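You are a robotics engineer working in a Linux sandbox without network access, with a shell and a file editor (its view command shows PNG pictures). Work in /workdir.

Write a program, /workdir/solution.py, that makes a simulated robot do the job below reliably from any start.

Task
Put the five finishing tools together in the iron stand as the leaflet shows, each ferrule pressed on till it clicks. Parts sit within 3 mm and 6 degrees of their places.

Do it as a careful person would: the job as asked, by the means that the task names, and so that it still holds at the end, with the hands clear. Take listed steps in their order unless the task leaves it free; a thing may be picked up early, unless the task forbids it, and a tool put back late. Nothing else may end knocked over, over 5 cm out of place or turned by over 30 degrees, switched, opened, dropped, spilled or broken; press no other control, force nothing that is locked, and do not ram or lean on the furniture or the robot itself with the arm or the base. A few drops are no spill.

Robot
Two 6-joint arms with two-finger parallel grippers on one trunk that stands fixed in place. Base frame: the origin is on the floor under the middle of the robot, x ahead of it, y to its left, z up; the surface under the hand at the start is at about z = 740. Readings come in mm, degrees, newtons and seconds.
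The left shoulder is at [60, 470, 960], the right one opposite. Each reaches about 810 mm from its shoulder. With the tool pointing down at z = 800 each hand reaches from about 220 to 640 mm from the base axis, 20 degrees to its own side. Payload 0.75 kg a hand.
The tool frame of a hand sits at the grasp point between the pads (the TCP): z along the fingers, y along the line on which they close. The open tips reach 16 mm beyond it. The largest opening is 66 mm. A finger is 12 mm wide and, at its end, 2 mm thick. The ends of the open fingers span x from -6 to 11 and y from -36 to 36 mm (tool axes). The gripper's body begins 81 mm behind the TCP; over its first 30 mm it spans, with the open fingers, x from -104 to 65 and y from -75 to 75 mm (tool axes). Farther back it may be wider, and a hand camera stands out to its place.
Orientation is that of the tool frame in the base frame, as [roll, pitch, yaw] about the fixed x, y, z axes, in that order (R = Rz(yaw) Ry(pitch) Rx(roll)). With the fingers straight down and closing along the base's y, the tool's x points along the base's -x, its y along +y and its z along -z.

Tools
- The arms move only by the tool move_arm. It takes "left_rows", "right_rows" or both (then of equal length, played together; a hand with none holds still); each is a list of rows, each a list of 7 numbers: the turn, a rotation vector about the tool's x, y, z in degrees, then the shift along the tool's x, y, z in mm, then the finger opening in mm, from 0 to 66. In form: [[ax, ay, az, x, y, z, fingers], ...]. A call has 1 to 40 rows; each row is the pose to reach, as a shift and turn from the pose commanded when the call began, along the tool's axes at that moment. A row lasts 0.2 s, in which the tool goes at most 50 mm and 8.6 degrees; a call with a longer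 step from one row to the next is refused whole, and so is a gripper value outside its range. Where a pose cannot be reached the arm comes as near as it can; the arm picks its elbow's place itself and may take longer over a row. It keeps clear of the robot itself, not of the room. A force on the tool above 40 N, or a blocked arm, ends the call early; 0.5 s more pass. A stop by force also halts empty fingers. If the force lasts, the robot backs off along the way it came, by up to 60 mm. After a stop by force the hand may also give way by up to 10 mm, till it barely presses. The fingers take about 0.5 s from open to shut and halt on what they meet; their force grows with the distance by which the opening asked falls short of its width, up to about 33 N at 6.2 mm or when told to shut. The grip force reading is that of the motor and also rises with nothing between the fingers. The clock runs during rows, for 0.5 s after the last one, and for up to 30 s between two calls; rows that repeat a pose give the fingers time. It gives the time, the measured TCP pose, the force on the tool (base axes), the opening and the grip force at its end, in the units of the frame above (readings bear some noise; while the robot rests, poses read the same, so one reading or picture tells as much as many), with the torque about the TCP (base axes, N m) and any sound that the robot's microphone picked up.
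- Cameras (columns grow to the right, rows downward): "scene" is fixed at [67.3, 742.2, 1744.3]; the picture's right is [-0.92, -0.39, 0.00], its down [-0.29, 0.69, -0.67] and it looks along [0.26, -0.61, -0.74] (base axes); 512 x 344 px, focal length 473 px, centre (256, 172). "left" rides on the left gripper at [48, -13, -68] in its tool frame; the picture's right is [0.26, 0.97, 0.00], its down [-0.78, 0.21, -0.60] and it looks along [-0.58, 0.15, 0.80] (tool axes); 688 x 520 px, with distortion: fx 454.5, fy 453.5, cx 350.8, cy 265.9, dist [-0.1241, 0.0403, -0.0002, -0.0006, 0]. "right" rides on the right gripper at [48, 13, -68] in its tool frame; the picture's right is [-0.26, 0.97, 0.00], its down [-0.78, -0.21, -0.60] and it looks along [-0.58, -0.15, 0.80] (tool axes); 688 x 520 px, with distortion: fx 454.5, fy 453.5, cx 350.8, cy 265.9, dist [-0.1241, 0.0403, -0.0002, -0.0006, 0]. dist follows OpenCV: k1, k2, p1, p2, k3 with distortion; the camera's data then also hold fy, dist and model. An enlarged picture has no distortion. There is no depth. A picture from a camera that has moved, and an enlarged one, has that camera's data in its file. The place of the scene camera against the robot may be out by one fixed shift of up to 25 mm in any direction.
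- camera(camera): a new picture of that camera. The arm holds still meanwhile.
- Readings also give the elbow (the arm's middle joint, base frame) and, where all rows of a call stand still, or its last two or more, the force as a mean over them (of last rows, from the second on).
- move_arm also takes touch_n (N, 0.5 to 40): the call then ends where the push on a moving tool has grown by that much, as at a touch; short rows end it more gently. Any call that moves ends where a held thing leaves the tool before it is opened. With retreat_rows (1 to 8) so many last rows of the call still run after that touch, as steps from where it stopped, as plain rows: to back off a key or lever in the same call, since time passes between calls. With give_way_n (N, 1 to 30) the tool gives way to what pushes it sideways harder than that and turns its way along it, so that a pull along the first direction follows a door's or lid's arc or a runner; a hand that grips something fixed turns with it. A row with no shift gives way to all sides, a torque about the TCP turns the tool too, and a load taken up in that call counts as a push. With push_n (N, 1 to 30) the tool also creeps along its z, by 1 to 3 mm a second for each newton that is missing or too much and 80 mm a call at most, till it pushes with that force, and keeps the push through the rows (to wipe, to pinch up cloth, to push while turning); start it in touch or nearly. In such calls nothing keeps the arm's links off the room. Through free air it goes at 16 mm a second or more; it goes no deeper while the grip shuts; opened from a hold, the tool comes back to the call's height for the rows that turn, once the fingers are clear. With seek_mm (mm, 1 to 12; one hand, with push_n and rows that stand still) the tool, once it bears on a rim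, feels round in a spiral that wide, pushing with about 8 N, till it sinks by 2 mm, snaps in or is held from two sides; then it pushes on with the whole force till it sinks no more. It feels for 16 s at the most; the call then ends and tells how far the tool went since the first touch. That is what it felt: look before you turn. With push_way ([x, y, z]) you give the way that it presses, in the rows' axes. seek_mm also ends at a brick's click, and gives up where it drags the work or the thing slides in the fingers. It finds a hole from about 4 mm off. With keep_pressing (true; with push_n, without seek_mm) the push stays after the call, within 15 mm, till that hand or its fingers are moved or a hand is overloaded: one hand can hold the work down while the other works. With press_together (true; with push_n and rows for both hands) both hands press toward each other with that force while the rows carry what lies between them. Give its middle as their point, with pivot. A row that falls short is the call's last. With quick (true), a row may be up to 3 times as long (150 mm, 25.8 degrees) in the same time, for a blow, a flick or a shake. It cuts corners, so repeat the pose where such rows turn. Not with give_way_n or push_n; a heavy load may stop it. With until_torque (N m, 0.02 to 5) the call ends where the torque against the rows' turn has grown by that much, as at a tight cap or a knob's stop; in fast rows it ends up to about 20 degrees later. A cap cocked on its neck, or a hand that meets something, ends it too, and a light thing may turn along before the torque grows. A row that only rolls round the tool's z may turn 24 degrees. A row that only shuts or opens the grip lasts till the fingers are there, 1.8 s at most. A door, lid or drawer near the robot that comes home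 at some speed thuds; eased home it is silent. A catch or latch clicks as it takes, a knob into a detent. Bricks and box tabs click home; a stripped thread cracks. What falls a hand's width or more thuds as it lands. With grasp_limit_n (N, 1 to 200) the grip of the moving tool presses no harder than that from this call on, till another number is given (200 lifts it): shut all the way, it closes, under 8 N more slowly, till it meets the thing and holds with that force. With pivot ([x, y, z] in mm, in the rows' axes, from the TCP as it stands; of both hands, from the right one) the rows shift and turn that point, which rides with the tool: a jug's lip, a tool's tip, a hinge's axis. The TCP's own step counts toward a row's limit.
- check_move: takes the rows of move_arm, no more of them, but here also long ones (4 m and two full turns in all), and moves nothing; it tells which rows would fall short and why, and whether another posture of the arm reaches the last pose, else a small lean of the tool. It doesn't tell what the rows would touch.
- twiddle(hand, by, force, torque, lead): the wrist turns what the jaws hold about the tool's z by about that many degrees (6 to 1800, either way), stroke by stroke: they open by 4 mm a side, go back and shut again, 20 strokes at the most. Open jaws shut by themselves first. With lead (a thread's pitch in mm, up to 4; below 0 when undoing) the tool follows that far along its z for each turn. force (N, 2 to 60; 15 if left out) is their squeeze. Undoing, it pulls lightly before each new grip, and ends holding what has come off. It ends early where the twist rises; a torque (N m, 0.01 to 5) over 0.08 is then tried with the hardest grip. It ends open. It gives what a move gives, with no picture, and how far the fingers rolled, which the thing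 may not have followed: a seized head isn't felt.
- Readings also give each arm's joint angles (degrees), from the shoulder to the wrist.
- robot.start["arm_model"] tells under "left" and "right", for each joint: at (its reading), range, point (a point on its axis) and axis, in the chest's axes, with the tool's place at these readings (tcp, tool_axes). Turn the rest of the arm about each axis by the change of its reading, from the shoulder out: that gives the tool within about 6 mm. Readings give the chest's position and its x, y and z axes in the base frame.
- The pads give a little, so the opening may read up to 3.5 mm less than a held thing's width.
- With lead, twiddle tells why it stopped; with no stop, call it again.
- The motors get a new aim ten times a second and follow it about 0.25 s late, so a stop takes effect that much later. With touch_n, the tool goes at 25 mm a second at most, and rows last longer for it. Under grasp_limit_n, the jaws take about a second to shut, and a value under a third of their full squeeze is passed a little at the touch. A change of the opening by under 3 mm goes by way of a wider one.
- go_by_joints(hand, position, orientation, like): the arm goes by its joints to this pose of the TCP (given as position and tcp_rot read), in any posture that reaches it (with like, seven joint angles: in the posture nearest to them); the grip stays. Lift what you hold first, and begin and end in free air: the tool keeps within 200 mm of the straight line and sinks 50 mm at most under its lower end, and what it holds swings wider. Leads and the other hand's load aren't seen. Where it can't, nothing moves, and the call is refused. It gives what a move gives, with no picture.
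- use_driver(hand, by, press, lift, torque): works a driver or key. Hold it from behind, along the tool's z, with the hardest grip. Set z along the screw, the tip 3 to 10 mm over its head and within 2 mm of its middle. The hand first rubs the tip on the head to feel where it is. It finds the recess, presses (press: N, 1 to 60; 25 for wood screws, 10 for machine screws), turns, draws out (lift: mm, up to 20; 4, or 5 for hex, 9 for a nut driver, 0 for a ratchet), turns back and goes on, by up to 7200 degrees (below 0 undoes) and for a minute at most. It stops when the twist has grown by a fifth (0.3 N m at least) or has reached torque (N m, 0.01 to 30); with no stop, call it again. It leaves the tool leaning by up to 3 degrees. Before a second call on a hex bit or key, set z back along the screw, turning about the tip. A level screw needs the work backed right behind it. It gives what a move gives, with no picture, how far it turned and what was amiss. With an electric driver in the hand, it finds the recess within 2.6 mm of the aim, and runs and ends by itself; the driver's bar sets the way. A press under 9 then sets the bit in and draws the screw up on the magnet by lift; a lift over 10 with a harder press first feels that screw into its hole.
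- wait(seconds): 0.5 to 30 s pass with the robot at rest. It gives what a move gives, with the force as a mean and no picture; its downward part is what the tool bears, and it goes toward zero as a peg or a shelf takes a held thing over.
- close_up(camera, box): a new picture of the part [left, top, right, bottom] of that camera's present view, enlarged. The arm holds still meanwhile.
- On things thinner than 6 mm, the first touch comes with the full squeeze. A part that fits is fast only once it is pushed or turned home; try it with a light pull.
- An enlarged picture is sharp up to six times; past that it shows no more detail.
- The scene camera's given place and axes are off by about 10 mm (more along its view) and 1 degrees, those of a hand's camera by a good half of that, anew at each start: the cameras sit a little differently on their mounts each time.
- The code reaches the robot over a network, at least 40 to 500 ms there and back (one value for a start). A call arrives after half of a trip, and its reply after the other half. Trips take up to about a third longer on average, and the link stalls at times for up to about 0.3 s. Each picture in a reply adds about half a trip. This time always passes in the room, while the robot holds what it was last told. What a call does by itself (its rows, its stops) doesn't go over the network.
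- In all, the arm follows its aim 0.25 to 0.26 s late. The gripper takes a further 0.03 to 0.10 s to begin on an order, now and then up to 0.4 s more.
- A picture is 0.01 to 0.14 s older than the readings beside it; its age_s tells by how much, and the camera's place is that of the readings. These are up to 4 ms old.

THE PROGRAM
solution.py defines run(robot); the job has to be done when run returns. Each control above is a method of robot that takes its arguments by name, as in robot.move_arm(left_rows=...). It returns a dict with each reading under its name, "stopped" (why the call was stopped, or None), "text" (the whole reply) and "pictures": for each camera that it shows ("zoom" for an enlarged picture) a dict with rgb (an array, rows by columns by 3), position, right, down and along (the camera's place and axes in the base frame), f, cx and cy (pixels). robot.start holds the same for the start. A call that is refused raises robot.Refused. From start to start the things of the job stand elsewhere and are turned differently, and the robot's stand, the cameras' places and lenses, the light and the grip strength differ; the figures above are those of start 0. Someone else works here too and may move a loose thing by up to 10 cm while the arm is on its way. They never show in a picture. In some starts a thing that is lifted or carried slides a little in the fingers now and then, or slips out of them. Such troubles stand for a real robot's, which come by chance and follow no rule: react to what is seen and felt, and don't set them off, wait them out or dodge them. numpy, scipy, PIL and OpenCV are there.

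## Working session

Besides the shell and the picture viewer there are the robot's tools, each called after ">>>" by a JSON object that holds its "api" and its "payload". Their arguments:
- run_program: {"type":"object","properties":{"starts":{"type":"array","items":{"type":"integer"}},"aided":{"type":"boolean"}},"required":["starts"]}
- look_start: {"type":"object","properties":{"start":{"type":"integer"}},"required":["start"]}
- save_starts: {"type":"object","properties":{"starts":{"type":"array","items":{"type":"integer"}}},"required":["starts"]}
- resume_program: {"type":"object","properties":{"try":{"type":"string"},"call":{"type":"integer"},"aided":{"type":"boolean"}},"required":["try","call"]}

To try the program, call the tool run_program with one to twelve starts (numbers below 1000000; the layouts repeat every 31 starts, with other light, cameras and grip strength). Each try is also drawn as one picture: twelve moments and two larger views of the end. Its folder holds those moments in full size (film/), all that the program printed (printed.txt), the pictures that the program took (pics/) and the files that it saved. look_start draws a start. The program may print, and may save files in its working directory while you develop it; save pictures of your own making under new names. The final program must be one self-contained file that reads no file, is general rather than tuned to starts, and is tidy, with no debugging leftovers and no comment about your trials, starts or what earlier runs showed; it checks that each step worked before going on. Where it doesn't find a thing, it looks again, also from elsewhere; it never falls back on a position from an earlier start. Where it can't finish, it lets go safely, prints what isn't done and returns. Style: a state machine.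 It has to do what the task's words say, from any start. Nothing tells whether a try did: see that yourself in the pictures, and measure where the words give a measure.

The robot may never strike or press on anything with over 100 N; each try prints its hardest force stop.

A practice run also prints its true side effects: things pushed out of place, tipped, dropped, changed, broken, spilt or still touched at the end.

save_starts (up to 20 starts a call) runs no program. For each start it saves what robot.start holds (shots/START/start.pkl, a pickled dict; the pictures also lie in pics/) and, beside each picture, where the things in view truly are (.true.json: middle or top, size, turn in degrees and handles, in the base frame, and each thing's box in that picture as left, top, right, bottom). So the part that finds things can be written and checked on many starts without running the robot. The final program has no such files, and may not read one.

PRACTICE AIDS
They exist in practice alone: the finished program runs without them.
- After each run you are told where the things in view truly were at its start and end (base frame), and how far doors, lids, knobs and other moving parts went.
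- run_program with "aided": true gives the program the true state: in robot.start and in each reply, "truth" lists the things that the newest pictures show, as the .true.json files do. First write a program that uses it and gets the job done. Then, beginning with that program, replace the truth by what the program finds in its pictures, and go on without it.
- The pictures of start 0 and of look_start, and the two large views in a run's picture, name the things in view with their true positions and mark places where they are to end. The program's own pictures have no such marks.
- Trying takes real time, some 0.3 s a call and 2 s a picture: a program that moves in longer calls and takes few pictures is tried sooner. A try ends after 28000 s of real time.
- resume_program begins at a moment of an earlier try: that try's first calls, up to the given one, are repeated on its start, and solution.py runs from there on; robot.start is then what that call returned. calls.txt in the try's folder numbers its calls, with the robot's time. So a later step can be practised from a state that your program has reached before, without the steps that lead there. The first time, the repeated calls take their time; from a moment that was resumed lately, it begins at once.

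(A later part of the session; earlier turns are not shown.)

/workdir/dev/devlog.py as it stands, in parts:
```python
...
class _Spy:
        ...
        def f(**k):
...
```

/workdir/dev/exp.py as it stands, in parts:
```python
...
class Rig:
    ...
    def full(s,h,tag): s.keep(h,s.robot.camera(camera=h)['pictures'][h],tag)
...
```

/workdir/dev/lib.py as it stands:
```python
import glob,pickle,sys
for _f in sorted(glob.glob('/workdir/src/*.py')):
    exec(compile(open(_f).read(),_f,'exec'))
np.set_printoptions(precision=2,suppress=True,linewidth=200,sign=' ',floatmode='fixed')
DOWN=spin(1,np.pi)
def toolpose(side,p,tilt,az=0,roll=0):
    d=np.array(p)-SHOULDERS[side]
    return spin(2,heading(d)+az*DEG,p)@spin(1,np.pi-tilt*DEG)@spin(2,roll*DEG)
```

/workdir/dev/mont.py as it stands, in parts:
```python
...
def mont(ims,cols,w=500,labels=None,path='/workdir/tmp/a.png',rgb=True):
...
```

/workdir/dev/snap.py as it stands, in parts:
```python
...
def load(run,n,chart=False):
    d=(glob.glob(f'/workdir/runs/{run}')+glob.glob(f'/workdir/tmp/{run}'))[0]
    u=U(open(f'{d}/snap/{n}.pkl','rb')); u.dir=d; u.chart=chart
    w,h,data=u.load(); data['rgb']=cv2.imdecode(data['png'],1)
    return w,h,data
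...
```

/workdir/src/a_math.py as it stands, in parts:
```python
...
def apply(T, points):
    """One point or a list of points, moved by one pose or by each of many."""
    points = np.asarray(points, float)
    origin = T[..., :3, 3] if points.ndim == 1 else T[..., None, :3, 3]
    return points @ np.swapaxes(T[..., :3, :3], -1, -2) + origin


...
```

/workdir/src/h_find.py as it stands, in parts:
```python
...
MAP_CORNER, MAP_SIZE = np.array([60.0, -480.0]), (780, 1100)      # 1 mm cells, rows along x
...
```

```bash
cd /workdir; cat src/i_plan.py
```

```text
# ---------------------------------------------------------------------------------------------------------------------
# Planning: free room, postures, grasps and paths
# ---------------------------------------------------------------------------------------------------------------------

PARKED = np.array([0, -15, 105, 0, 90, 0]) * DEG
BACK_OFF = 55.0
RELAY_COST = 5.0


def cell_of(spots):
    cells = np.clip((spots - MAP_CORNER + 0.5).astype(int), 0, np.array(MAP_SIZE) - 1)
    return cells[..., 0] * MAP_SIZE[1] + cells[..., 1]


class Obstacles:
    """The table, the leaning leaflets behind it and everything on it, as upright prisms."""

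    def __init__(self, things, chart):
        self.wall = chart.wall
        heights = np.zeros(MAP_SIZE, np.uint8)
        pieces = [apply(thing.pose, piece) for thing in things for piece in thing.kind.shape.pieces]
        for piece in sorted(pieces, key=lambda piece: piece[:, 2].max()):
            outline = cv2.convexHull(np.round((piece[:, :2] - MAP_CORNER)[:, ::-1] * 8).astype(np.int32))
            top = LEVELS[np.searchsorted(LEVELS[:-1], piece[:, 2].max() - TABLE - 0.7)]
            cv2.fillConvexPoly(heights, outline, int(top), cv2.LINE_8, 3)
        heights = np.maximum(heights, chart.clutter)
        self.levels = np.intersect1d(LEVELS, np.flatnonzero(np.bincount(heights.ravel()))).astype(np.float32)
        self.gaps = np.zeros((heights.size, len(self.levels)), np.uint8)
        for k, top in enumerate(self.levels):
            distance = cv2.distanceTransform((heights < top).view(np.uint8), cv2.DIST_L2, 5)
            self.gaps[:, k] = np.minimum(distance * 3, 255).ravel()

    def distance(self, points):
        height = points[..., 2] - TABLE
        result = 0.97 * self.wall.ravel()[cell_of(points[..., :2] - height[..., None] * [0.24, 0])].astype(float)
        low = height < self.levels.max(initial=-100) + 80
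        if low.any():
            aside = self.gaps[cell_of(points[low][:, :2])] / np.float32(3)
            above = height[low][:, None].astype(np.float32) - self.levels
            outside = np.sqrt((aside ** 2 + np.maximum(above, 0) ** 2).min(1))
            inside = np.where(aside == 0, above, 0).min(1)
            result[low] = np.minimum(result[low], np.where(inside < 0, inside, outside))
        return result

    def room(self, tools, balls):
        """How much room is left round balls (x, y, z, radius) that ride with the tool, at each tool pose."""
        return (self.distance(apply(tools, balls[:, :3])) - balls[:, 3]).min(-1)


def headroom(tools, balls):
    """The same for the table."""
    return (tools[..., 2, :3] @ balls[:, :3].T + tools[..., 2, 3:] - balls[:, 3]).min(-1) - TABLE


def load_balls(kind, local):
    """Balls that enclose a part held at a pose in the tool's frame."""
    corners = kind.shape.corners
    points = corners[np.unique(np.round(corners / 4), axis=0, return_index=True)[1]]
    middle = np.linspace(corners[:, 2].min(), corners[:, 2].max(), 9)[1:-1]
    radius = kind.width / 2
    return np.r_[np.c_[apply(local, points), np.zeros(len(points))],
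                 np.c_[apply(local, middle[:, None] * UP), np.full(len(middle), radius)]]


def strain(q):
    """The cost of postures near a joint's limit, near full stretch or near a straight wrist."""
    inside = np.minimum(q - LOWEST, HIGHEST - q) / DEG
    cost = (np.maximum(0, 1 - inside / [15, 7, 30, 25, 25, 15]) ** 2).sum(-1) * 3 + 0.15 * abs(q[..., 3])
    return np.where((inside > 2).all(-1), cost, np.inf)


def backed(tools, distance):
    return tools @ pose(None, (0, 0, -distance))


def reach_cost(hand, obstacles, tools, width, least):
    """The cost of gripping at each tool pose: posture and room, there and on the way in."""
    low = headroom(tools, gripper_balls(width - 1))
    cost = np.where(low > -1.3, strain(hand.joints(tools)) + 2 * np.exp(-np.maximum(low, -2) / 1.2), np.inf)
    able = np.isfinite(cost)
    others = [strain(hand.joints(T)) for T in (backed(tools[able], BACK_OFF), shifted(tools[able], 35 * UP))]
    cost[able] += 0.2 * sum(others)
    room = np.full(cost.shape, np.inf)
    balls = gripper_balls(width + 6)
    for distance in (0, 10, 22, 37, BACK_OFF):
        able = np.isfinite(cost) & (room > least)
        room[able] = np.minimum(room[able], obstacles.room(backed(tools[able], distance), balls) + 0.01 * distance)
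    return np.where(room > least, cost + 6 * np.exp(-np.maximum(room, least) / 1.5), np.inf)


def gripping_cost(hand, obstacles, tools, width, least):
    """As reach_cost, for fingers that do not point upward; closing out of level costs extra."""
    able = (tools[..., 2, 2] < 0.15) & (abs(tools[..., 2, 1]) < 0.72)
    cost = np.full(able.shape, np.inf)
    cost[able] = reach_cost(hand, obstacles, tools[able], width, least) + 10 * tools[able][:, 2, 1] ** 2
    return cost


def alike(kind, T):
    """The poses that look like T, turned about the part's axis."""
    return T @ spin(2, HEADINGS[::len(HEADINGS) // kind.fold if kind.fold else 1])


def blindness(hand, kind, grasps):
    """The cost of a camera that looks across the part's axis, since it judges distance worse than direction."""
    sight = unit(apply(grasps, PINCH) - apply(grasps, hand.mount[:3, 3]))
    return 0.0 if kind is HANDLE else 2.5 * (1 - sight[..., 2] ** 2)


def fitting_costs(hand, obstacles, kind, goal):
    """The cost of fitting a part with each of its listed grasps, at the best of the turns that look alike."""
    cost = gripping_cost(hand, obstacles, goal @ kind.grasps, kind.width, 0.5) + blindness(hand, kind, kind.grasps)
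    step = len(HEADINGS) // kind.fold if kind.fold else 1
    return np.min([np.roll(cost, k, -1) for k in range(0, len(HEADINGS), step)], axis=0)


class Pick:
    """The best of many random grasps of a part, counting what it then costs to fit it or to set it down again."""

    def __init__(self, hands, obstacles, kind, T, fits, relay_cost, least=0.5, count=3000):
        self.cost, self.hand = np.inf, None
        chance = np.random.default_rng(count)
        for hand, fit in zip(hands, fits):
            radial = heading(T[:3, 3] - hand.base[:3, 3])
            tilt, side = chance.uniform(0, 1.25, count), chance.normal(radial, 0.8, count)
            way = (spin(2, side) @ spin(1, np.pi - tilt))[:, :3, 2] @ T[:3, :3]
            lean, around = np.arccos(-way[:, 2]), np.arctan2(way[:, 1], way[:, 0])
            flip = chance.integers(0, 2, count)
            cant = chance.choice([0, 0, 0.3, 0.7], count) * chance.uniform(-1, 1, count)
            grasps = kind.grasp(lean, flip * np.pi + cant, around)
            askew = abs(grasps[:, 2, 1])
            able = (lean > kind.lean_range[0]) & (lean < kind.lean_range[1]) & (askew < kind.most_askew)
            row = abs(lean[:, None] - kind.leans).argmin(1)
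            onward = fit[row, flip, np.round(around / HEADINGS[1]).astype(int)] + 25 * abs(cant)
            onward[abs(lean - kind.leans[row]) > 4 * DEG] = np.inf
            onward = np.minimum(onward, relay_cost + 3 * abs(lean - kind.natural_lean))
            cost = np.full(count, np.inf)
            for low, high in ((-1, 0.01), (0.01, 0.25), (0.25, 1)):
                some = able & (askew > low) & (askew <= high) & (onward + 10 * askew < cost.min())
                cost[some] = gripping_cost(hand, obstacles, T @ grasps[some], kind.width + 14 * max(low, 0), least)
                cost[some] += onward[some] + 10 * askew[some]
            best = cost.argmin()
            if cost[best] < self.cost:
                self.cost, self.hand, self.grasp, self.askew = cost[best], hand, grasps[best], askew[best]


def cheapest(cost, count):
    """A mask of the few lowest finite costs."""
    return np.isfinite(cost) & (cost <= np.partition(cost.ravel(), count - 1)[count - 1])


def free_spots(obstacles, count):
    """Places on the table, within reach of the hands, with room round them."""
    spots = np.array([(x, y) for x in range(260, 500, 15) for y in range(-240, 300, 15)], float)
    room = obstacles.gaps[cell_of(spots), 0] / 3
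    score = np.minimum(room, 60) - 0.03 * abs(spots[:, 1]) - 0.02 * abs(spots[:, 0] - 350)
    for _ in range(count):
        spot = spots[score.argmax()]
        if score.max() > 20:
            yield spot
        score[norm(spots - spot) < 70] = 0


def resting_costs(hand, obstacles, kind, rests, grasps):
    """The cost of each grasp at each pose on the table, for each of the turns that look alike."""
    turns = alike(kind, np.eye(4))
    tools = rests[:, None, None] @ turns[:, None] @ grasps
    skew = abs(tools[..., 2, 1]) + (tools[..., 2, 2] > -0.2)
    able = skew < skew.min(1, keepdims=True) + 0.1
    able[:, np.arange(len(turns)) % 3 > 0] &= len(turns) < len(HEADINGS) or kind.name in HEADS
    cost = np.full(able.shape, np.inf)
    cost[able] = gripping_cost(hand, obstacles, tools[able], kind.width, 1.0)
    return cost


def plan_relay(hands, hand, now, later, kind, grasp, fits):
    """Where to set a held part down, so that a hand can fit it later: the cost, and the part's pose."""
    head = kind.name in HEADS
    rests = np.array([spin(2, turn, (*spot, 0)) @ rest for spot in free_spots(now, 8)
                      for rest in kind.rests[:-1] for turn in (HEADINGS[::3] if head else [0])]).reshape(-1, 4, 4)
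    down = resting_costs(hand, now, kind, rests, grasp[None])[..., 0]
    able = np.isfinite(down.min(1))
    if not able.any():
        return np.inf, None
    rests, down = rests[able], down[able]
    tools = kind.rests[0] @ alike(kind, np.eye(4))[:, None, None, None] @ kind.grasps
    skew = (abs(tools[..., 2, 1]) + (tools[..., 2, 2] > -0.2)).min(0)
    distinct = np.arange(len(HEADINGS)) < len(HEADINGS) // (kind.fold or len(HEADINGS))
    onward = np.full(len(rests), 20.0)
    for other, fit in zip(hands, fits):
        chosen = cheapest(np.where(distinct, fit + 10 * skew ** 2, np.inf), 6)
        cost = resting_costs(other, later, kind, rests, kind.grasps[chosen]).min(1) + fit[chosen]
        onward = np.minimum(onward, cost.min(1, initial=np.inf))
    best = (down.min(1) + onward).argmin()
    return down[best].min() + onward[best], alike(kind, rests[best])[down[best].argmin()]


def plan_view(hand, obstacles, point, distance, toward):
    """A posture from which the camera sees a point between the fingers, about along a direction; and its cost."""
    tilt, side, roll = np.meshgrid(np.arange(-32, 81, 8) * DEG, np.arange(-75, 76, 25) * DEG, np.arange(-2, 3) * 0.7)
    radial = heading(point - hand.base[:3, 3])
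    tools = (spin(2, radial + side, point) @ spin(1, np.pi - tilt) @ spin(2, roll)).reshape(-1, 4, 4)
    eye = hand.mount[:3, 3]
    sight = unit(np.array([6, 0, 28]) - eye)
    tools = tools @ pose(None, -eye - distance * sight)
    q = hand.joints(tools)
    cost = 0.2 * strain(q) + 8 * (1 - tools[:, :3, :3] @ sight @ toward) + 0.1 * norm(q - hand.q)
    able = np.isfinite(cost)
    balls = gripper_balls(OPEN)
    room = np.minimum(obstacles.room(tools[able], balls), headroom(tools[able], balls))
    cost[able] += np.where(room > 15, 0, np.inf)
    best = np.where(np.isfinite(cost), cost, np.inf).argmin()
    return q[best], cost[best] if np.isfinite(cost[best]) else np.inf


def plan_path(hand, obstacles, goal, balls):
    """Joint waypoints to a posture, as low as leaves room; near its ends the path may be as tight as they are."""
    def room(q):
        tools = hand.frames(q)[-1]
        return np.minimum(obstacles.room(tools, balls), headroom(tools, balls)), tools[..., :3, 3]

    ends = np.array([hand.q, goal])
    end_room, end_points = room(ends)

    def shortfall(a, b):
        left, points = room(np.linspace(a, b, int(abs(b - a) @ [55, 55, 40, 20, 20, 10]) + 3))
        wanted = (end_room - 2 + 0.12 * norm(points[:, None] - end_points)).min(1, initial=14)
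        return max((wanted - left).max(), 0)

    def raised(q):
        T = hand.tool(q)
        inward = unit((hand.base - T)[:3, 3] * [1, 1, 0])
        steps = [(30, 0), (60, 0), (95, 0), (95, 50), (135, 0), (135, 60), (190, 60), (190, 140)]
        vias = [(up + back / 2, hand.joints(shifted(T, up * UP + back * inward))) for up, back in steps]
        return [(0, q, 0)] + [(cost, via, shortfall(q, via)) for cost, via in vias if within_limits(via)]

    pairs = sorted(itertools.product(raised(hand.q), raised(goal)), key=lambda pair: pair[0][0] + pair[1][0])
    best = (np.inf, None)
    for detour in (0, 0.3, 0.6, 1):
        for (_, a, short_a), (_, b, short_b) in pairs[::-4 if detour else 1]:
            if max(short_a, short_b) < best[0]:
                middle = (a + b) / 2
                middle[1:5] += detour * (PARKED - middle)[1:5]
                path = [a, middle, b] if detour else [a, b]
                short = max(short_a, short_b, *map(shortfall, path, path[1:]))
                best = min(best, (short, [*path, goal]), key=lambda option: option[0])
                if short == 0:
                    return best[1]
    return best[1] if best[0] < 10 else None
```

```bash
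cd /workdir; tail -12 runs/024_start33/log.txt | cut -c1-220; grep -E "PICK|bar" runs/024_start33/log.txt | grep -v " pic" | cut -c1-160; ls runs/024_start33/snap | wc -l; cat dev/mont.py
```

```text
[507 t787 c100]   fault the yellow tool's handle None [ 0.1 -0.3  0.4] tilt 0.1
[507 t787 c100]   fault the green tool's handle None [0.7 0.6 0.1] tilt 0.6
[507 t787 c100]   fault the blue tool's handle None [1.1 0.6 0.4] tilt 0.9
[507 t787 c100]   fault the white tool's handle None [-0.2  0.4  0.3] tilt 0.1
[507 t787 c100]   fault the red tool's ferrule None [ 0.2 -0.4 -0.3] tilt 0.2
[507 t787 c100]   fault the yellow tool's ferrule None [ 0.0 -0.0 -0.1] tilt 0.1
[507 t787 c100]   fault the green tool's ferrule None [-0.2  0.2 -0.1] tilt 0.5
[507 t787 c100]   fault the blue tool's ferrule None [-0.4 -0.1 -0.3] tilt 0.4
[507 t787 c100]   fault the white tool's ferrule None [-0.3  0.5 -0.2] tilt 0.1
[507 t787 c100]   fault the red tool's star None [ 0.1 -0.1 -0.1] tilt 0.3 yaw 0.2
[507 t787 c100]   fault the yellow tool's ring None [-0.5  0.8 -0.3] tilt 0.1
[507 t787 c100] END real 17 min, rss 231 MB
[27 t56 c14]   new bar [ 567.0 -122.7  746.5] tilt 90
[28 t56 c14]   ident bar [ 574.9 -124.2  744.2] 1 | -0.7 -0.9 4.0 -1.1 0.5
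[31 t60 c16]   ident bar [ 574.6 -123.3  744.7] 2 | 0.2 -1.0 8.3 -2.3 1.1
[41 t76 c27] PICK red handle[451.5 117.2 785.0] left cost 0.0 lean 7 cant 0 slot
[77 t133 c32] PICK yellow handle[579.7 229.4 785.0] left cost 0.0 lean 4f cant 0 slot
[116 t198 c41] PICK green handle[449.2 233.6 785.1] left cost 0.1 lean 15 cant 0 slot
[153 t254 c49] PICK blue handle[431.1 171.9 785.1] left cost 0.3 lean 37f cant 0 slot
[188 t303 c53] PICK white handle[417.9  69.4 785.0] right cost 0.0 lean 25 cant 0 slot
[225 t361 c59] PICK ferrule[377.7 121.2 746.7] left cost 0.8 lean 11f cant 0 slot
[261 t417 c63] PICK ferrule[583.2 111.6 746.7] left cost 2.3 lean 13f cant 0 slot
[308 t479 c68] PICK ferrule[378.3 289.3 746.7] left cost 0.9 lean 19f cant 0 slot
[349 t537 c72] PICK ferrule[342.1  55.3 746.7] right cost 0.9 lean 25f cant 0 slot
[389 t605 c77] PICK ferrule[ 364.4 -265.0  746.8] right cost 0.7 lean 11f cant 0 slot
[426 t658 c81] PICK star[ 613.9 -224.1  747.7] right cost 3.6 lean 63f cant 0 slot
[466 t718 c92] PICK ring[260.1 -11.7 747.8] right cost 2.7 lean 66f cant 0 slot
110
import cv2,numpy as np
def mont(ims,cols,w=500,labels=None,path='/workdir/tmp/a.png',rgb=True):
    h=int(w*3/4); out=[]
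    for i,a in enumerate(ims):
        if a.ndim==2: a=np.dstack([a]*3)
        s=min(w/a.shape[1],h/a.shape[0]); b=cv2.resize(np.ascontiguousarray(a),None,fx=s,fy=s,interpolation=cv2.INTER_AREA if s<1 else cv2.INTER_CUBIC)
        c=np.zeros((h,w,3),np.uint8); c[:b.shape[0],:b.shape[1]]=b[:h,:w,::-1] if rgb else b[:h,:w]
        if labels: cv2.putText(c,str(labels[i]),(4,16),0,0.5,(255,0,255),1,cv2.LINE_AA)
        out.append(c)
    while len(out)%cols: out.append(out[0]*0)
    cv2.imwrite(path,np.vstack([np.hstack(out[i:i+cols]) for i in range(0,len(out),cols)]))
```

View /workdir/runs/024_start33/film.png

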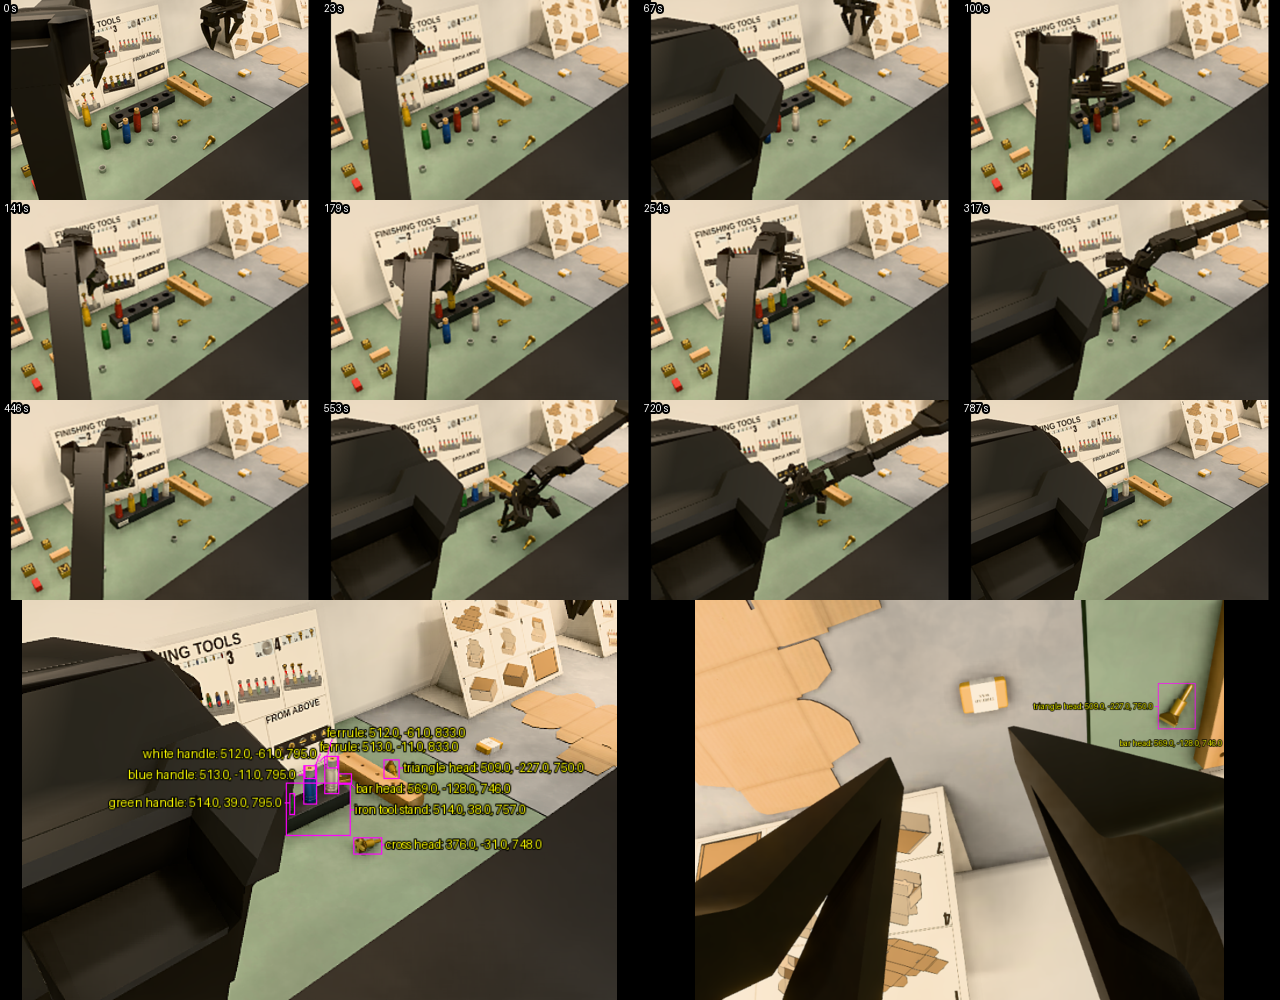

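```bash
cd /workdir; cat > dev/top.py <<'EOF'
import sys; sys.path.insert(0,'/workdir/dev')
from snap import *
def top(w,box=(330,720,-300,120),k=2,extra=()):
    x0,x1,y0,y1=box; im=np.full((*MAP_SIZE,3),(150,190,150),np.uint8)
    c=w.chart.clutter; im[c>0]=np.c_[200-c[c>0]*1.5,150-c[c>0],60+0*c[c>0]].clip(0,255); im[w.chart.wall<=0]=(250,250,250)
    im=cv2.resize(im,None,fx=k,fy=k,interpolation=cv2.INTER_NEAREST)
    pcs=[(apply(t.pose,p),t) for t in w.things for p in t.kind.shape.pieces]+[(p,None) for p in extra]
    for p,t in sorted(pcs,key=lambda a:a[0][:,2].max()):
        col=(255,0,255) if t is None else {'stand':(50,50,50),'handle':(200,40,40),'ferrule':(130,130,200)}.get(t.kind.name,(230,200,0))
        h=cv2.convexHull(np.round((p[:,:2]-MAP_CORNER)[:,::-1]*k).astype(np.int32))
        cv2.fillConvexPoly(im,h,col) if t else cv2.polylines(im,[h],True,col)
    im=im[int((x0-MAP_CORNER[0])*k):int((x1-MAP_CORNER[0])*k),int((y0-MAP_CORNER[1])*k):int((y1-MAP_CORNER[1])*k)]
    return np.ascontiguousarray(im[::-1,::-1])
def last(run): return max(int(f[:-4]) for f in os.listdir(glob.glob(f'/workdir/runs/{run}')[0]+'/snap'))
if __name__=='__main__':
    R=sys.argv[1:]; mont([top(load(r,last(r),True)[0],(230,780,-330,403)) for r in R],min(3,len(R)),600,R)
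EOF
OMP_NUM_THREADS=1 python dev/top.py 024_start3{2,3} 024_start4{8,9} 024_start5{0,8}
```

```text
(no output)
```

View /workdir/tmp/a.png

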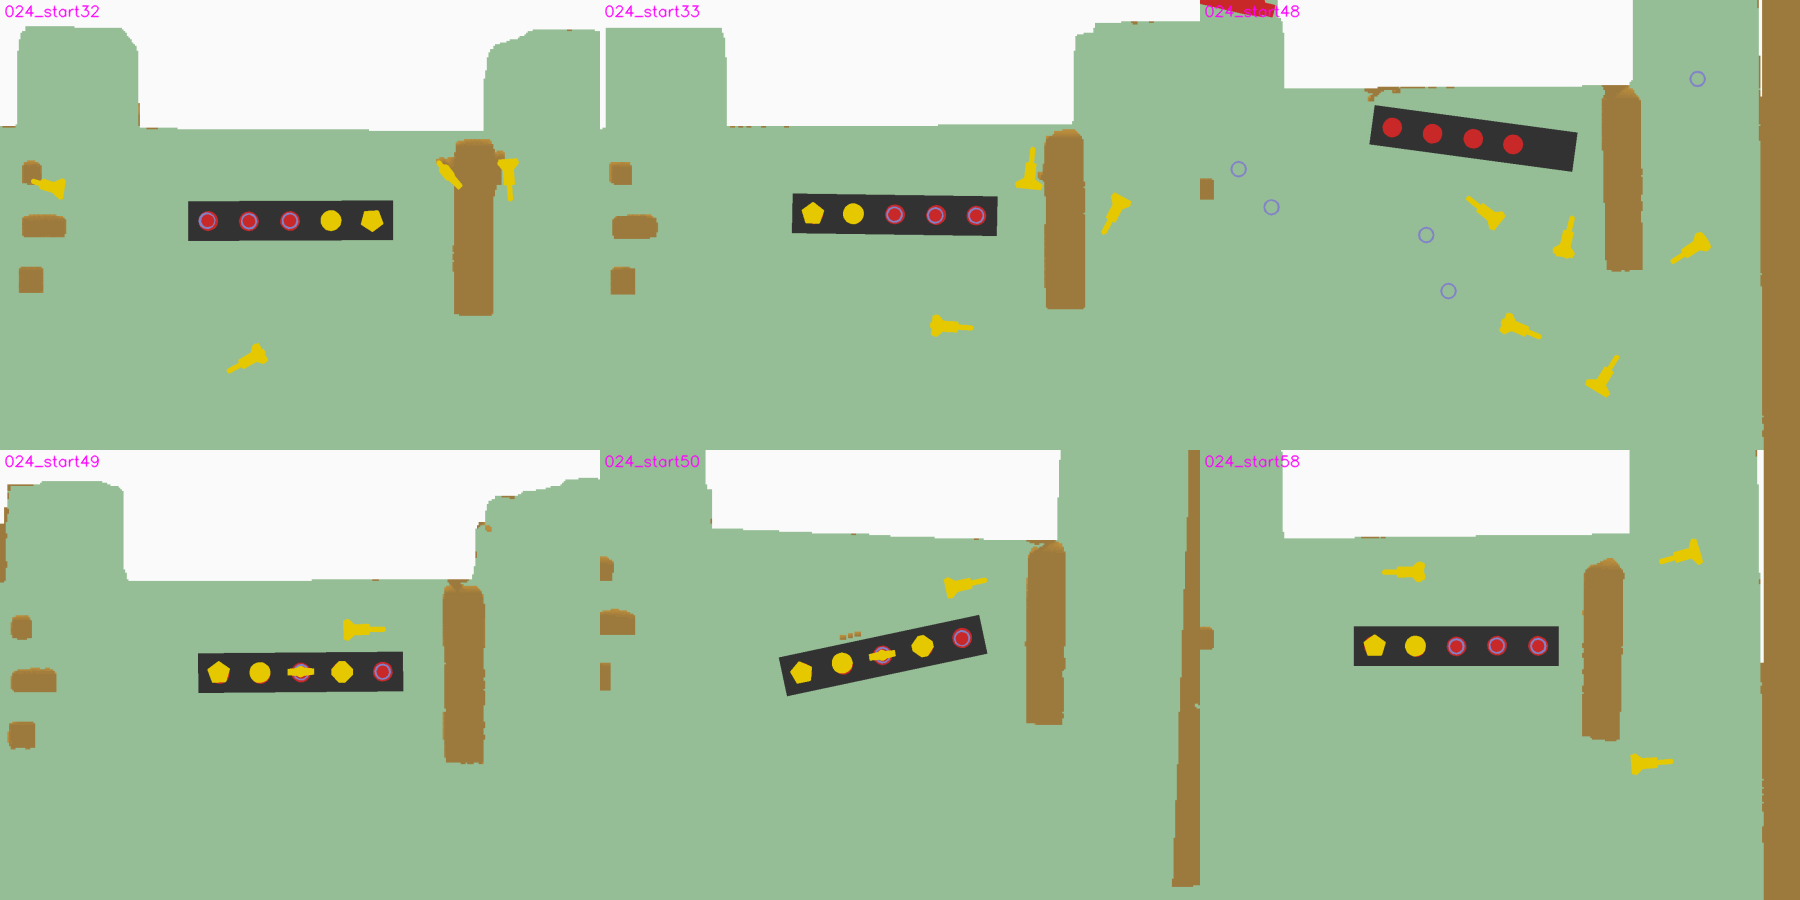

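```bash
cd /workdir; awk -F'[][ ]' '$2>=860 && $2<=950' runs/024_start35/log.txt | cut -c1-190
```

```text
[860 t1205 c183]   dip [ 0.3 -0.1 -0.5]
[861 t1206 c183]   press 3.5 went 3.8 [ 1.6  0.5  4.2 -0.1 -1.1  0.1] F [ 1.0 -4.2 -3.4]
[861 t1206 c183] SEAT depth 4.2
[862 t1206 c183]   press 5.0 went 1.8 [ -0.4   1.2 -14.0   0.3  -0.4   0.1] F [ 0.5 -0.8  3.9]
[863 t1207 c183]   press 5.0 went 2.1 [ -0.5   0.9 -11.8   0.3  -0.3   0.1] F [ 1.2 -1.3  3.4]
[864 t1208 c183]   press 5.0 went 5.0 [-0.1  0.2 -6.9  0.0 -0.5  0.0] F [-1.1  2.5  3.6]
[865 t1209 c183]   press 5.0 went 3.3 [-0.0  0.3 -3.6  0.2 -0.4  0.0] F [-0.2  0.8  2.8]
[866 t1210 c183]   press 5.0 went 3.5 [-0.2  0.3 -0.1  0.2 -0.3  0.0] F [0.1 1.5 3.3]
[867 t1210 c183]   press 2.6 went 0.0 [-0.6  0.1 -0.0 -0.0 -0.1  0.1] F [-3.1  7.1  6.6]
[868 t1211 c183] RELEASE depth 19.8
[873 t1218 c183] CHECK 
[874 t1218 c184]  pic193 wide l stan:0.81/2.6 blue^:0.75/0.1 whit^:0.80/0.1 yell^:0.68/0.1 bar^:0.69/0.1 cros^:0.69/0.4 ring^:0.73/0.4 ferr^:0.85/0.1 ferr^:0.89/0.1 ferr^:0.83/0.1 ferr^:0.91
[875 t1218 c185]  pic194 zoom l stan:0.71/0.1 blue^:0.73/0.0 whit^:0.83/0.1 bar^:0.62/0.8 cros^:0.71/0.3 ferr^:0.91/0.0 ferr^:0.82/0.1 ferr^:0.90/0.0
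[875 t1218 c185]   fault the blue tool's cross None [1.5 0.2 0.5] tilt 0.3 yaw -0.0
[875 t1218 c185] CHOOSE 
[875 t1218 c186] PICK triangle[306.3 -87.7 749.9] right cost 4.3 lean 79 cant 0 slot
[878 t1233 c186]  pic195 wide r tria:0.81/0.0
[879 t1233 c187]  pic196 zoom r tria:0.83/0.0
[879 t1233 c187]   ident triangle [306.3 -87.7 749.9] 5 | 12.1 11.1 8.6 11.3 21.6
[882 t1237 c188]  pic197 wide r tria:0.84/0.0
[887 t1244 c189]   steer 0.1 2 [-0.1 -0.0  0.1  0.1  0.3 -0.2]
[889 t1246 c189]   width 11.4
[891 t1250 c189] WEIGH_UP 
[892 t1250 c189]  pic198 zoom r tria*:0.68/1.0
[892 t1250 c190]   ident triangle [307.0 -88.2 786.4] 6 | 15.3 13.7 11.2 14.0 25.8
[892 t1250 c190]   turn cost 1.8 lean 78 cant 0 pinch at [-0.2 -1.2 29.6]
[892 t1250 c190] FIT the white tool's triangle
[894 t1256 c190]  pic199 wide r tria*:0.58/1.2 bar^:0.75/0.4 star^:0.74/4.6 cros^:0.76/0.4 ring^:0.69/1.6
[897 t1260 c191]  pic200 zoom r tria*:0.58/0.1 bar^:0.75/0.3 star^:0.90/2.7 cros^:0.74/0.1 ring^:0.79/0.9 ferr^:0.72/0.0 ferr^:0.70/0.0 ferr^:0.53/0.1 ferr^:0.56/0.2 ferr^:0.78/0.7
[899 t1262 c191]   steer 0.5 2 [ 0.1  0.4  0.1  0.4  0.0 -0.5]
[900 t1263 c191]   dip [-0.2 -0.7 -1.6]
[901 t1264 c191]   press 3.5 went 4.8 [ 1.3  0.2  6.4  1.7 -1.2  0.4] F [ 3.2  0.8 -2.9]
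[901 t1264 c191] SEAT depth 6.4
[902 t1265 c191]   press 5.0 went 3.0 [ -0.7   0.5 -10.6   0.8   0.1   0.7] F [-0.3 -0.9  3.4]
[903 t1265 c191]   press 5.0 went 3.8 [-0.8  0.3 -6.9  0.4  0.3  0.7] F [-1.7 -1.1  4.7]
[904 t1266 c191]   press 5.0 went 3.8 [ 0.2  0.2 -3.1  0.3  0.3  0.6] F [-1.7 -1.5  3.4]
[905 t1267 c191]   press 5.0 went 3.1 [ 0.4  0.0  0.0 -0.1  0.5  0.5] F [-4.0 -3.0  5.0]
[906 t1268 c191]   press 2.5 went 0.0 [-0.8  0.8  0.0 -0.1  0.4  1.0] F [ 2.4  3.5 -3.3]
[907 t1268 c191] RELEASE depth 19.9
[912 t1276 c192] CHECK 
[913 t1276 c192]  pic201 wide r blue^:0.80/0.2 tria^:0.77/0.6 bar^:0.75/0.2 star^:0.77/0.6 cros^:0.73/0.2 ring^:0.79/0.2 ferr^:0.92/0.1 ferr^:0.72/0.2 ferr^:0.69/0.2
[914 t1276 c193]  pic202 zoom r gree^:0.84/0.8 blue^:0.88/0.1 whit^:0.63/0.1 tria^:0.73/0.2 bar^:0.65/0.1 cros^:0.73/0.1 ring^:0.78/0.2 ferr^:0.54/0.0 ferr^:0.79/0.0 ferr^:0.70/0.1 ferr^:0.6
[914 t1276 c193]   fault the white tool's triangle turned [ 1.7 -0.5  0.4] tilt 0.1 yaw 6.7
[914 t1276 c193] MEND the white tool's triangle
[916 t1286 c195]  pic203 wide r tria^:0.65/1.8 bar^:0.64/0.4 cros^:0.76/0.0 ferr^:0.56/0.2 ferr^:0.67/0.1 ferr^:0.59/0.1
[918 t1290 c196]  pic204 wide r whit^:0.65/0.1 tria^:0.69/0.9 bar^:0.90/0.0 cros^:0.77/0.1 ferr^:0.63/0.1 ferr^:0.64/0.2
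[924 t1297 c196]   steer 1.0 3 [-0.6  0.6 -0.8 -0.5 -0.6 -0.7]
[928 t1301 c196] MISHAP grip the fingers missed the part
[928 t1301 c196] RECOVER 
[932 t1306 c197]  pic205 wide r tria^:0.76/0.2 bar^:0.67/0.1 cros^:0.72/0.0 ferr^:0.63/0.1 ferr^:0.75/0.0 ferr^:0.66/0.1
[932 t1306 c197] CHECK 
[933 t1306 c197]  pic206 wide r tria^:0.78/0.2 bar^:0.68/0.1 cros^:0.73/0.0 ferr^:0.69/0.0 ferr^:0.71/0.0 ferr^:0.64/0.1
[934 t1306 c198]  pic207 zoom r tria^:0.69/0.2 cros^:0.71/0.2 ferr^:0.89/0.0 ferr^:0.81/0.0
[934 t1306 c198]   fault the white tool's triangle turned [1.5 2.8 0.2] tilt 0.3 yaw 6.0
[934 t1306 c198] MEND the white tool's triangle
[936 t1310 c199]  pic208 wide r tria^:0.76/0.1 bar^:0.62/0.0 cros^:0.76/0.2 ferr^:0.62/0.1 ferr^:0.68/0.0 ferr^:0.64/0.0
[939 t1314 c200]  pic209 wide r whit^:0.65/0.0 tria^:0.70/0.1 cros^:0.75/0.2 ferr^:0.76/0.1 ferr^:0.62/0.2
[945 t1322 c201]   steer 1.0 4 [ 0.7  0.9  0.3 -0.1 -0.6 -0.4]
[949 t1325 c201] MISHAP grip the fingers missed the part
[949 t1325 c201] RECOVER 
```

```bash
cd /workdir; OMP_NUM_THREADS=1 python dev/snap.py 024_start35 198 200 202 204; sed -n 75,258p src/g_fit.py
```

```text
        for other in screens:
            into = inv(self.poses[other])
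            grow = 0.7 if other is self.fingers else 0.3
            hidden |= other.kind.shape.hides(apply(into, self.eye), apply(into, points), grow)
        return hidden

    def outline(self, shape, T, screens, level=0):
        """The edge points of a shape that show: in the base frame, in the picture, and their normals there."""
        points, pixels, normals = self.picture.halved(level).outline(shape, self.to_camera @ T, 3)
        points = apply(T, points)
        shown = ~self.hidden(points, screens)
        return points[shown], pixels[shown], normals[shown]

    def silhouette(self, thing, grow=0):
        """A mask of the picture where a thing is."""
        mask = np.zeros(self.picture.rgb.shape[:2], np.uint8)
        for piece in [thing.kind.shape.corners] if thing.kind is FERRULE else thing.kind.shape.pieces:
            corners = apply(self.to_camera @ thing.pose, piece)
            if len(corners) == 8:
                corners = np.concatenate([np.linspace(corners, other, 7) for other in corners]).reshape(-1, 3)
            corners = corners[corners[:, 2] > 0.55 * norm(corners)]
            if len(corners) > 2:
                hull = cv2.convexHull(np.round(self.picture.project(corners)).astype(np.int32))
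                cv2.fillConvexPoly(mask, hull, 1)
                cv2.polylines(mask, [hull], True, 1, 2 * grow + 1)
        return mask.view(bool)

    def field(self, level):
        if level not in self.fields:
            self.fields[level] = cv2.GaussianBlur(edge_field(self.picture.halved(level).tone), (0, 0), 0.9)
        return self.fields[level]

    def motion(self, T, points, normals, level=0):
        """How far nudges of a thing at T move its points along directions in the picture."""
        local = apply(self.to_camera, points)
        picture = self.picture.halved(level)
        gradient = np.c_[normals, -(normals * local[:, :2]).sum(1) / local[:, 2]] * picture.focal[0] / local[:, 2:]
        gradient *= 1 + 2 * picture.dist[0] * (local[:, :2] ** 2).sum(1, keepdims=True) / local[:, 2:] ** 2 * 0.7
        gradient = gradient @ self.camera[:3, :3].T
        return np.c_[gradient, np.cross(points - T[:3, 3], gradient)]

    def roughly(self, shape, T):
        """How well a shape lies on the picture's edges, at the best of some shifts by a few mm."""
        level = int(np.clip(np.log2(self.scale(T[:3, 3]) / 0.65), 0, 3))
        _, pixels, normals = self.picture.halved(level).outline(shape, self.to_camera @ T, 2.5, exact=False)
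        shifts = np.array(list(itertools.product(range(-4, 5), repeat=2)))
        field = sample(self.field(level), pixels + shifts[:, None])
        return (field * doubled(normals)).sum((1, 2)).max() / (len(pixels) + 8)

    def misfit(self, shape, T, instead=None):
        """The share of a shape's area in which the picture shows brass beyond it or no brass in it."""
        thing = Thing(Kind("trial", shape), T)
        own = self.silhouette(thing)
        near = cv2.dilate(own.view(np.uint8), np.ones((int(7 * self.scale(T[:3, 3])),) * 2)).view(bool)
        for other in set(self.screens(thing, T)) - {instead}:
            near &= ~self.silhouette(other, 1)
        wrong = np.where(own, self.painted("table"), self.painted("yellow")) & near
        return cv2.erode(wrong.view(np.uint8), np.ones((2, 2))).sum() / max((own & near).sum(), 1)

    def search(self, kind, T, doubt, screens, count):
        """The few likeliest poses near T, by trying all shifts of a few bent outlines; and the picture level used."""
        shape = kind.shape
        points, pixels, normals = self.outline(shape, T, screens)
        if len(points) < 10:
            return [], 0
        moves = np.stack([self.motion(T, points, normals * 0 + way) for way in np.eye(2)], 1)
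        shift = moves.mean(0)
        blur = shift @ doubt @ shift.T
        root = np.linalg.cholesky(doubt)
        _, sizes, modes = np.linalg.svd(np.einsum("px,pxn->pn", normals, moves - shift) @ root, full_matrices=False)
        sizes /= np.sqrt(len(points))
        wide = np.sqrt(np.linalg.eigvalsh(blur)[-1])
        coarsest = np.log2(self.scale(points.mean(0)) * min(shape.radius, 22) / 14)
        level = int(np.clip(min(np.log2(max(wide / 4, sizes[0])), coarsest), 0, 3))
        if max(wide, sizes[0]) < 1.2 * 2 ** level:
            return [T], level

        reach = int(min(3 * wide / 2 ** level, 90)) + 2
        field = np.pad(self.field(level), ((reach, reach), (reach, reach), (0, 0)))
        offsets = np.stack(np.meshgrid(*[np.arange(-reach, reach + 1)] * 2), -1) * 2 ** level
        penalty = 0.008 * (offsets @ np.linalg.inv(blur + np.eye(2)) * offsets).sum(-1)
        some = slice(None, None, len(points) // 90 + 1)
        local, ways = apply(inv(T), points[some]), doubled(normals[some])
        steps = [min(int(size / 2 ** level / 1.1), most) for size, most in zip(sizes, (6, 2, 1))]
        picture, found = self.picture.halved(level), []
        for amounts in itertools.product(*[np.arange(-k, k + 1) * 2.6 / (k + 0.5) for k in steps]):
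            if norm(amounts) < 2.7:
                bend = root @ (np.array(amounts) @ modes[:3])
                bent = nudged(T, bend - doubt @ shift.T @ np.linalg.solve(blur, shift @ bend))
                spots = picture.project(apply(self.to_camera @ bent, local))
                score = -penalty - 0.008 * norm(amounts) ** 2
                for (x, y), way in zip(np.clip(np.round(spots), 0, picture.size - 1).astype(int), ways / len(ways)):
                    score += field[y:y + 2 * reach + 1, x:x + 2 * reach + 1] @ way
                offset = offsets.reshape(-1, 2)[score.argmax()]
                sight = spots.mean(0) + [[0, 0], offset / 2 ** level]
                swing = pose(turn_onto(*picture.rays(sight)))
                found.append((score.max(), self.camera @ swing @ self.to_camera @ bent))
        return [place for _, place in sorted(found, key=lambda option: -option[0])[:count]], level

    def fit(self, thing, doubt, count=1, pinned=False, instead=None):
        """The best fit of a thing within a doubt about its pose, or None where too little of it would show.
        Pinned, its place in the picture is about right even though the camera's is in doubt."""
        kind, T = thing.kind, thing.pose
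        screens = lambda place: [other for other in self.screens(thing, place) if other is not instead]
        sight = unit(thing.middle - self.eye)
        across = np.c_[np.linalg.svd(sight[None])[2][1:], np.zeros((2, 3))] @ transport(thing.middle - T[:3, 3])
        if pinned:
            doubt = np.linalg.inv(np.linalg.inv(doubt) + across.T @ across / 3.5 ** 2)
        starts, level = self.search(kind, T, doubt, screens(T), count)
        fits = [Fit(self, kind, T, doubt, start, screens(start), level) for start in starts]
        return max((fit for fit in fits if fit.count), key=lambda fit: fit.agreement, default=None)


class Fit:
    """A shape laid onto a picture's edges: its pose, how well the edges agree with it and what they tell."""

    def __init__(self, shot, kind, expected, doubt, T, screens, coarse):
        self.kind, self.expected, self.count, self.agreement = kind, expected, 0, 0.0
        scale = shot.scale(apply(T, kind.shape.middle))
        prior = np.linalg.inv(doubt)
        finer = [(level, blur) for level in range(coarse, -1, -1) for blur in (1.3, 0.9)]
        for level, blur in [(coarse, 2.6), (coarse, 1.8), *finer]:
            blur += 0.05 * scale / 2 ** level
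            points, pixels, normals = shot.outline(kind.shape, T, screens, level)
            if len(points) < 8:
                return
            offsets, strengths = shot.picture.halved(level).edge_candidates(pixels, normals, int(2.5 * blur) + 2)
            best = (np.log(strengths + 1e-3) - offsets ** 2 / (4 * blur ** 2)).argmax(1)
            rest, strength = offsets[np.arange(len(best)), best], strengths[np.arange(len(best)), best]
            weights = np.clip((strength - 1.3) / 3, 0, 1) / (1 + (rest / blur) ** 2 / 2) ** 2
            J = np.c_[shot.motion(T, points, normals, level), np.ones(len(points))]     # last: all edges seem fatter
            if kind.fold == 0:
                J[:, 3:6] -= np.outer(J[:, 3:6] @ T[:3, 2], T[:3, 2])
            weighted = J.T * weights * min(1, 60 / len(points)) / (0.5 * blur) ** 2
            H, g = weighted @ J, weighted @ rest
            share = H[:6, 6] / (H[6, 6] + 1 / 0.35 ** 2)
            H, g = H[:6, :6] - np.outer(share, H[6, :6]), g[:6] - share * g[6]
            step = np.linalg.solve(H + prior, g + prior @ gap(T, expected))
            T = nudged(T, step)
        self.pose, self.count, self.agreement = T, len(points), weights.mean()
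        self.shown = len(points) / len(shot.outline(kind.shape, T, [])[0].tolist() or [0])
        self.whole = self.shown * shot.in_view(apply(T, kind.shape.corners)).mean()
        self.shares = shot.shares(pixels - normals * max(1.2 * scale, 2))
        self.seen = shot.to_camera @ T
        self.beyond = np.linalg.solve(H + 1e-3 * prior, g - H @ step)       # what the edges alone would add
        floor = spread(0.02 + 3e-4 * norm(T[:3, 3] - shot.eye), 0.05)
        self.information = np.linalg.solve(np.eye(6) + H @ floor, H)

    @property
    def telling(self):
        """Whether enough of the shape would show to judge by."""
        return self.count >= 25 and self.shown >= 0.2

    @property
    def good(self):
        return self.telling and self.agreement > (0.5 if self.shown > 0.4 else 0.6)

    def observer(self, hand, thing):
        def observe():
            T = thing.pose
            return gap(T, hand.camera() @ self.seen) + self.beyond, relative_rows(hand, thing)
        return observe

    def surprise(self, hand, thing, slack=0.0):
        """The squared distance of the fit from the belief, in standard deviations."""
        rest, H = self.observer(hand, thing)()
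        doubt = H @ hand.belief.P @ H.T + slack
        return rest @ np.linalg.solve(np.eye(6) + self.information @ doubt, self.information @ rest)


def relative_rows(hand, thing):
    """How the errors nudge a thing as seen from a hand's camera."""
    return thing.rows(hand.belief) - hand.camera_rows(thing.pose[:3, 3])


def relative_doubt(hand, thing):
    H = relative_rows(hand, thing)
    return H @ hand.belief.P @ H.T


def slack_of(thing):
    """A thing's freedom in the base's axes."""
    A = in_axes(thing.holder.tool()[:3, :3]) if thing.holder else np.eye(6)
    return A @ thing.freedom @ A.T
```

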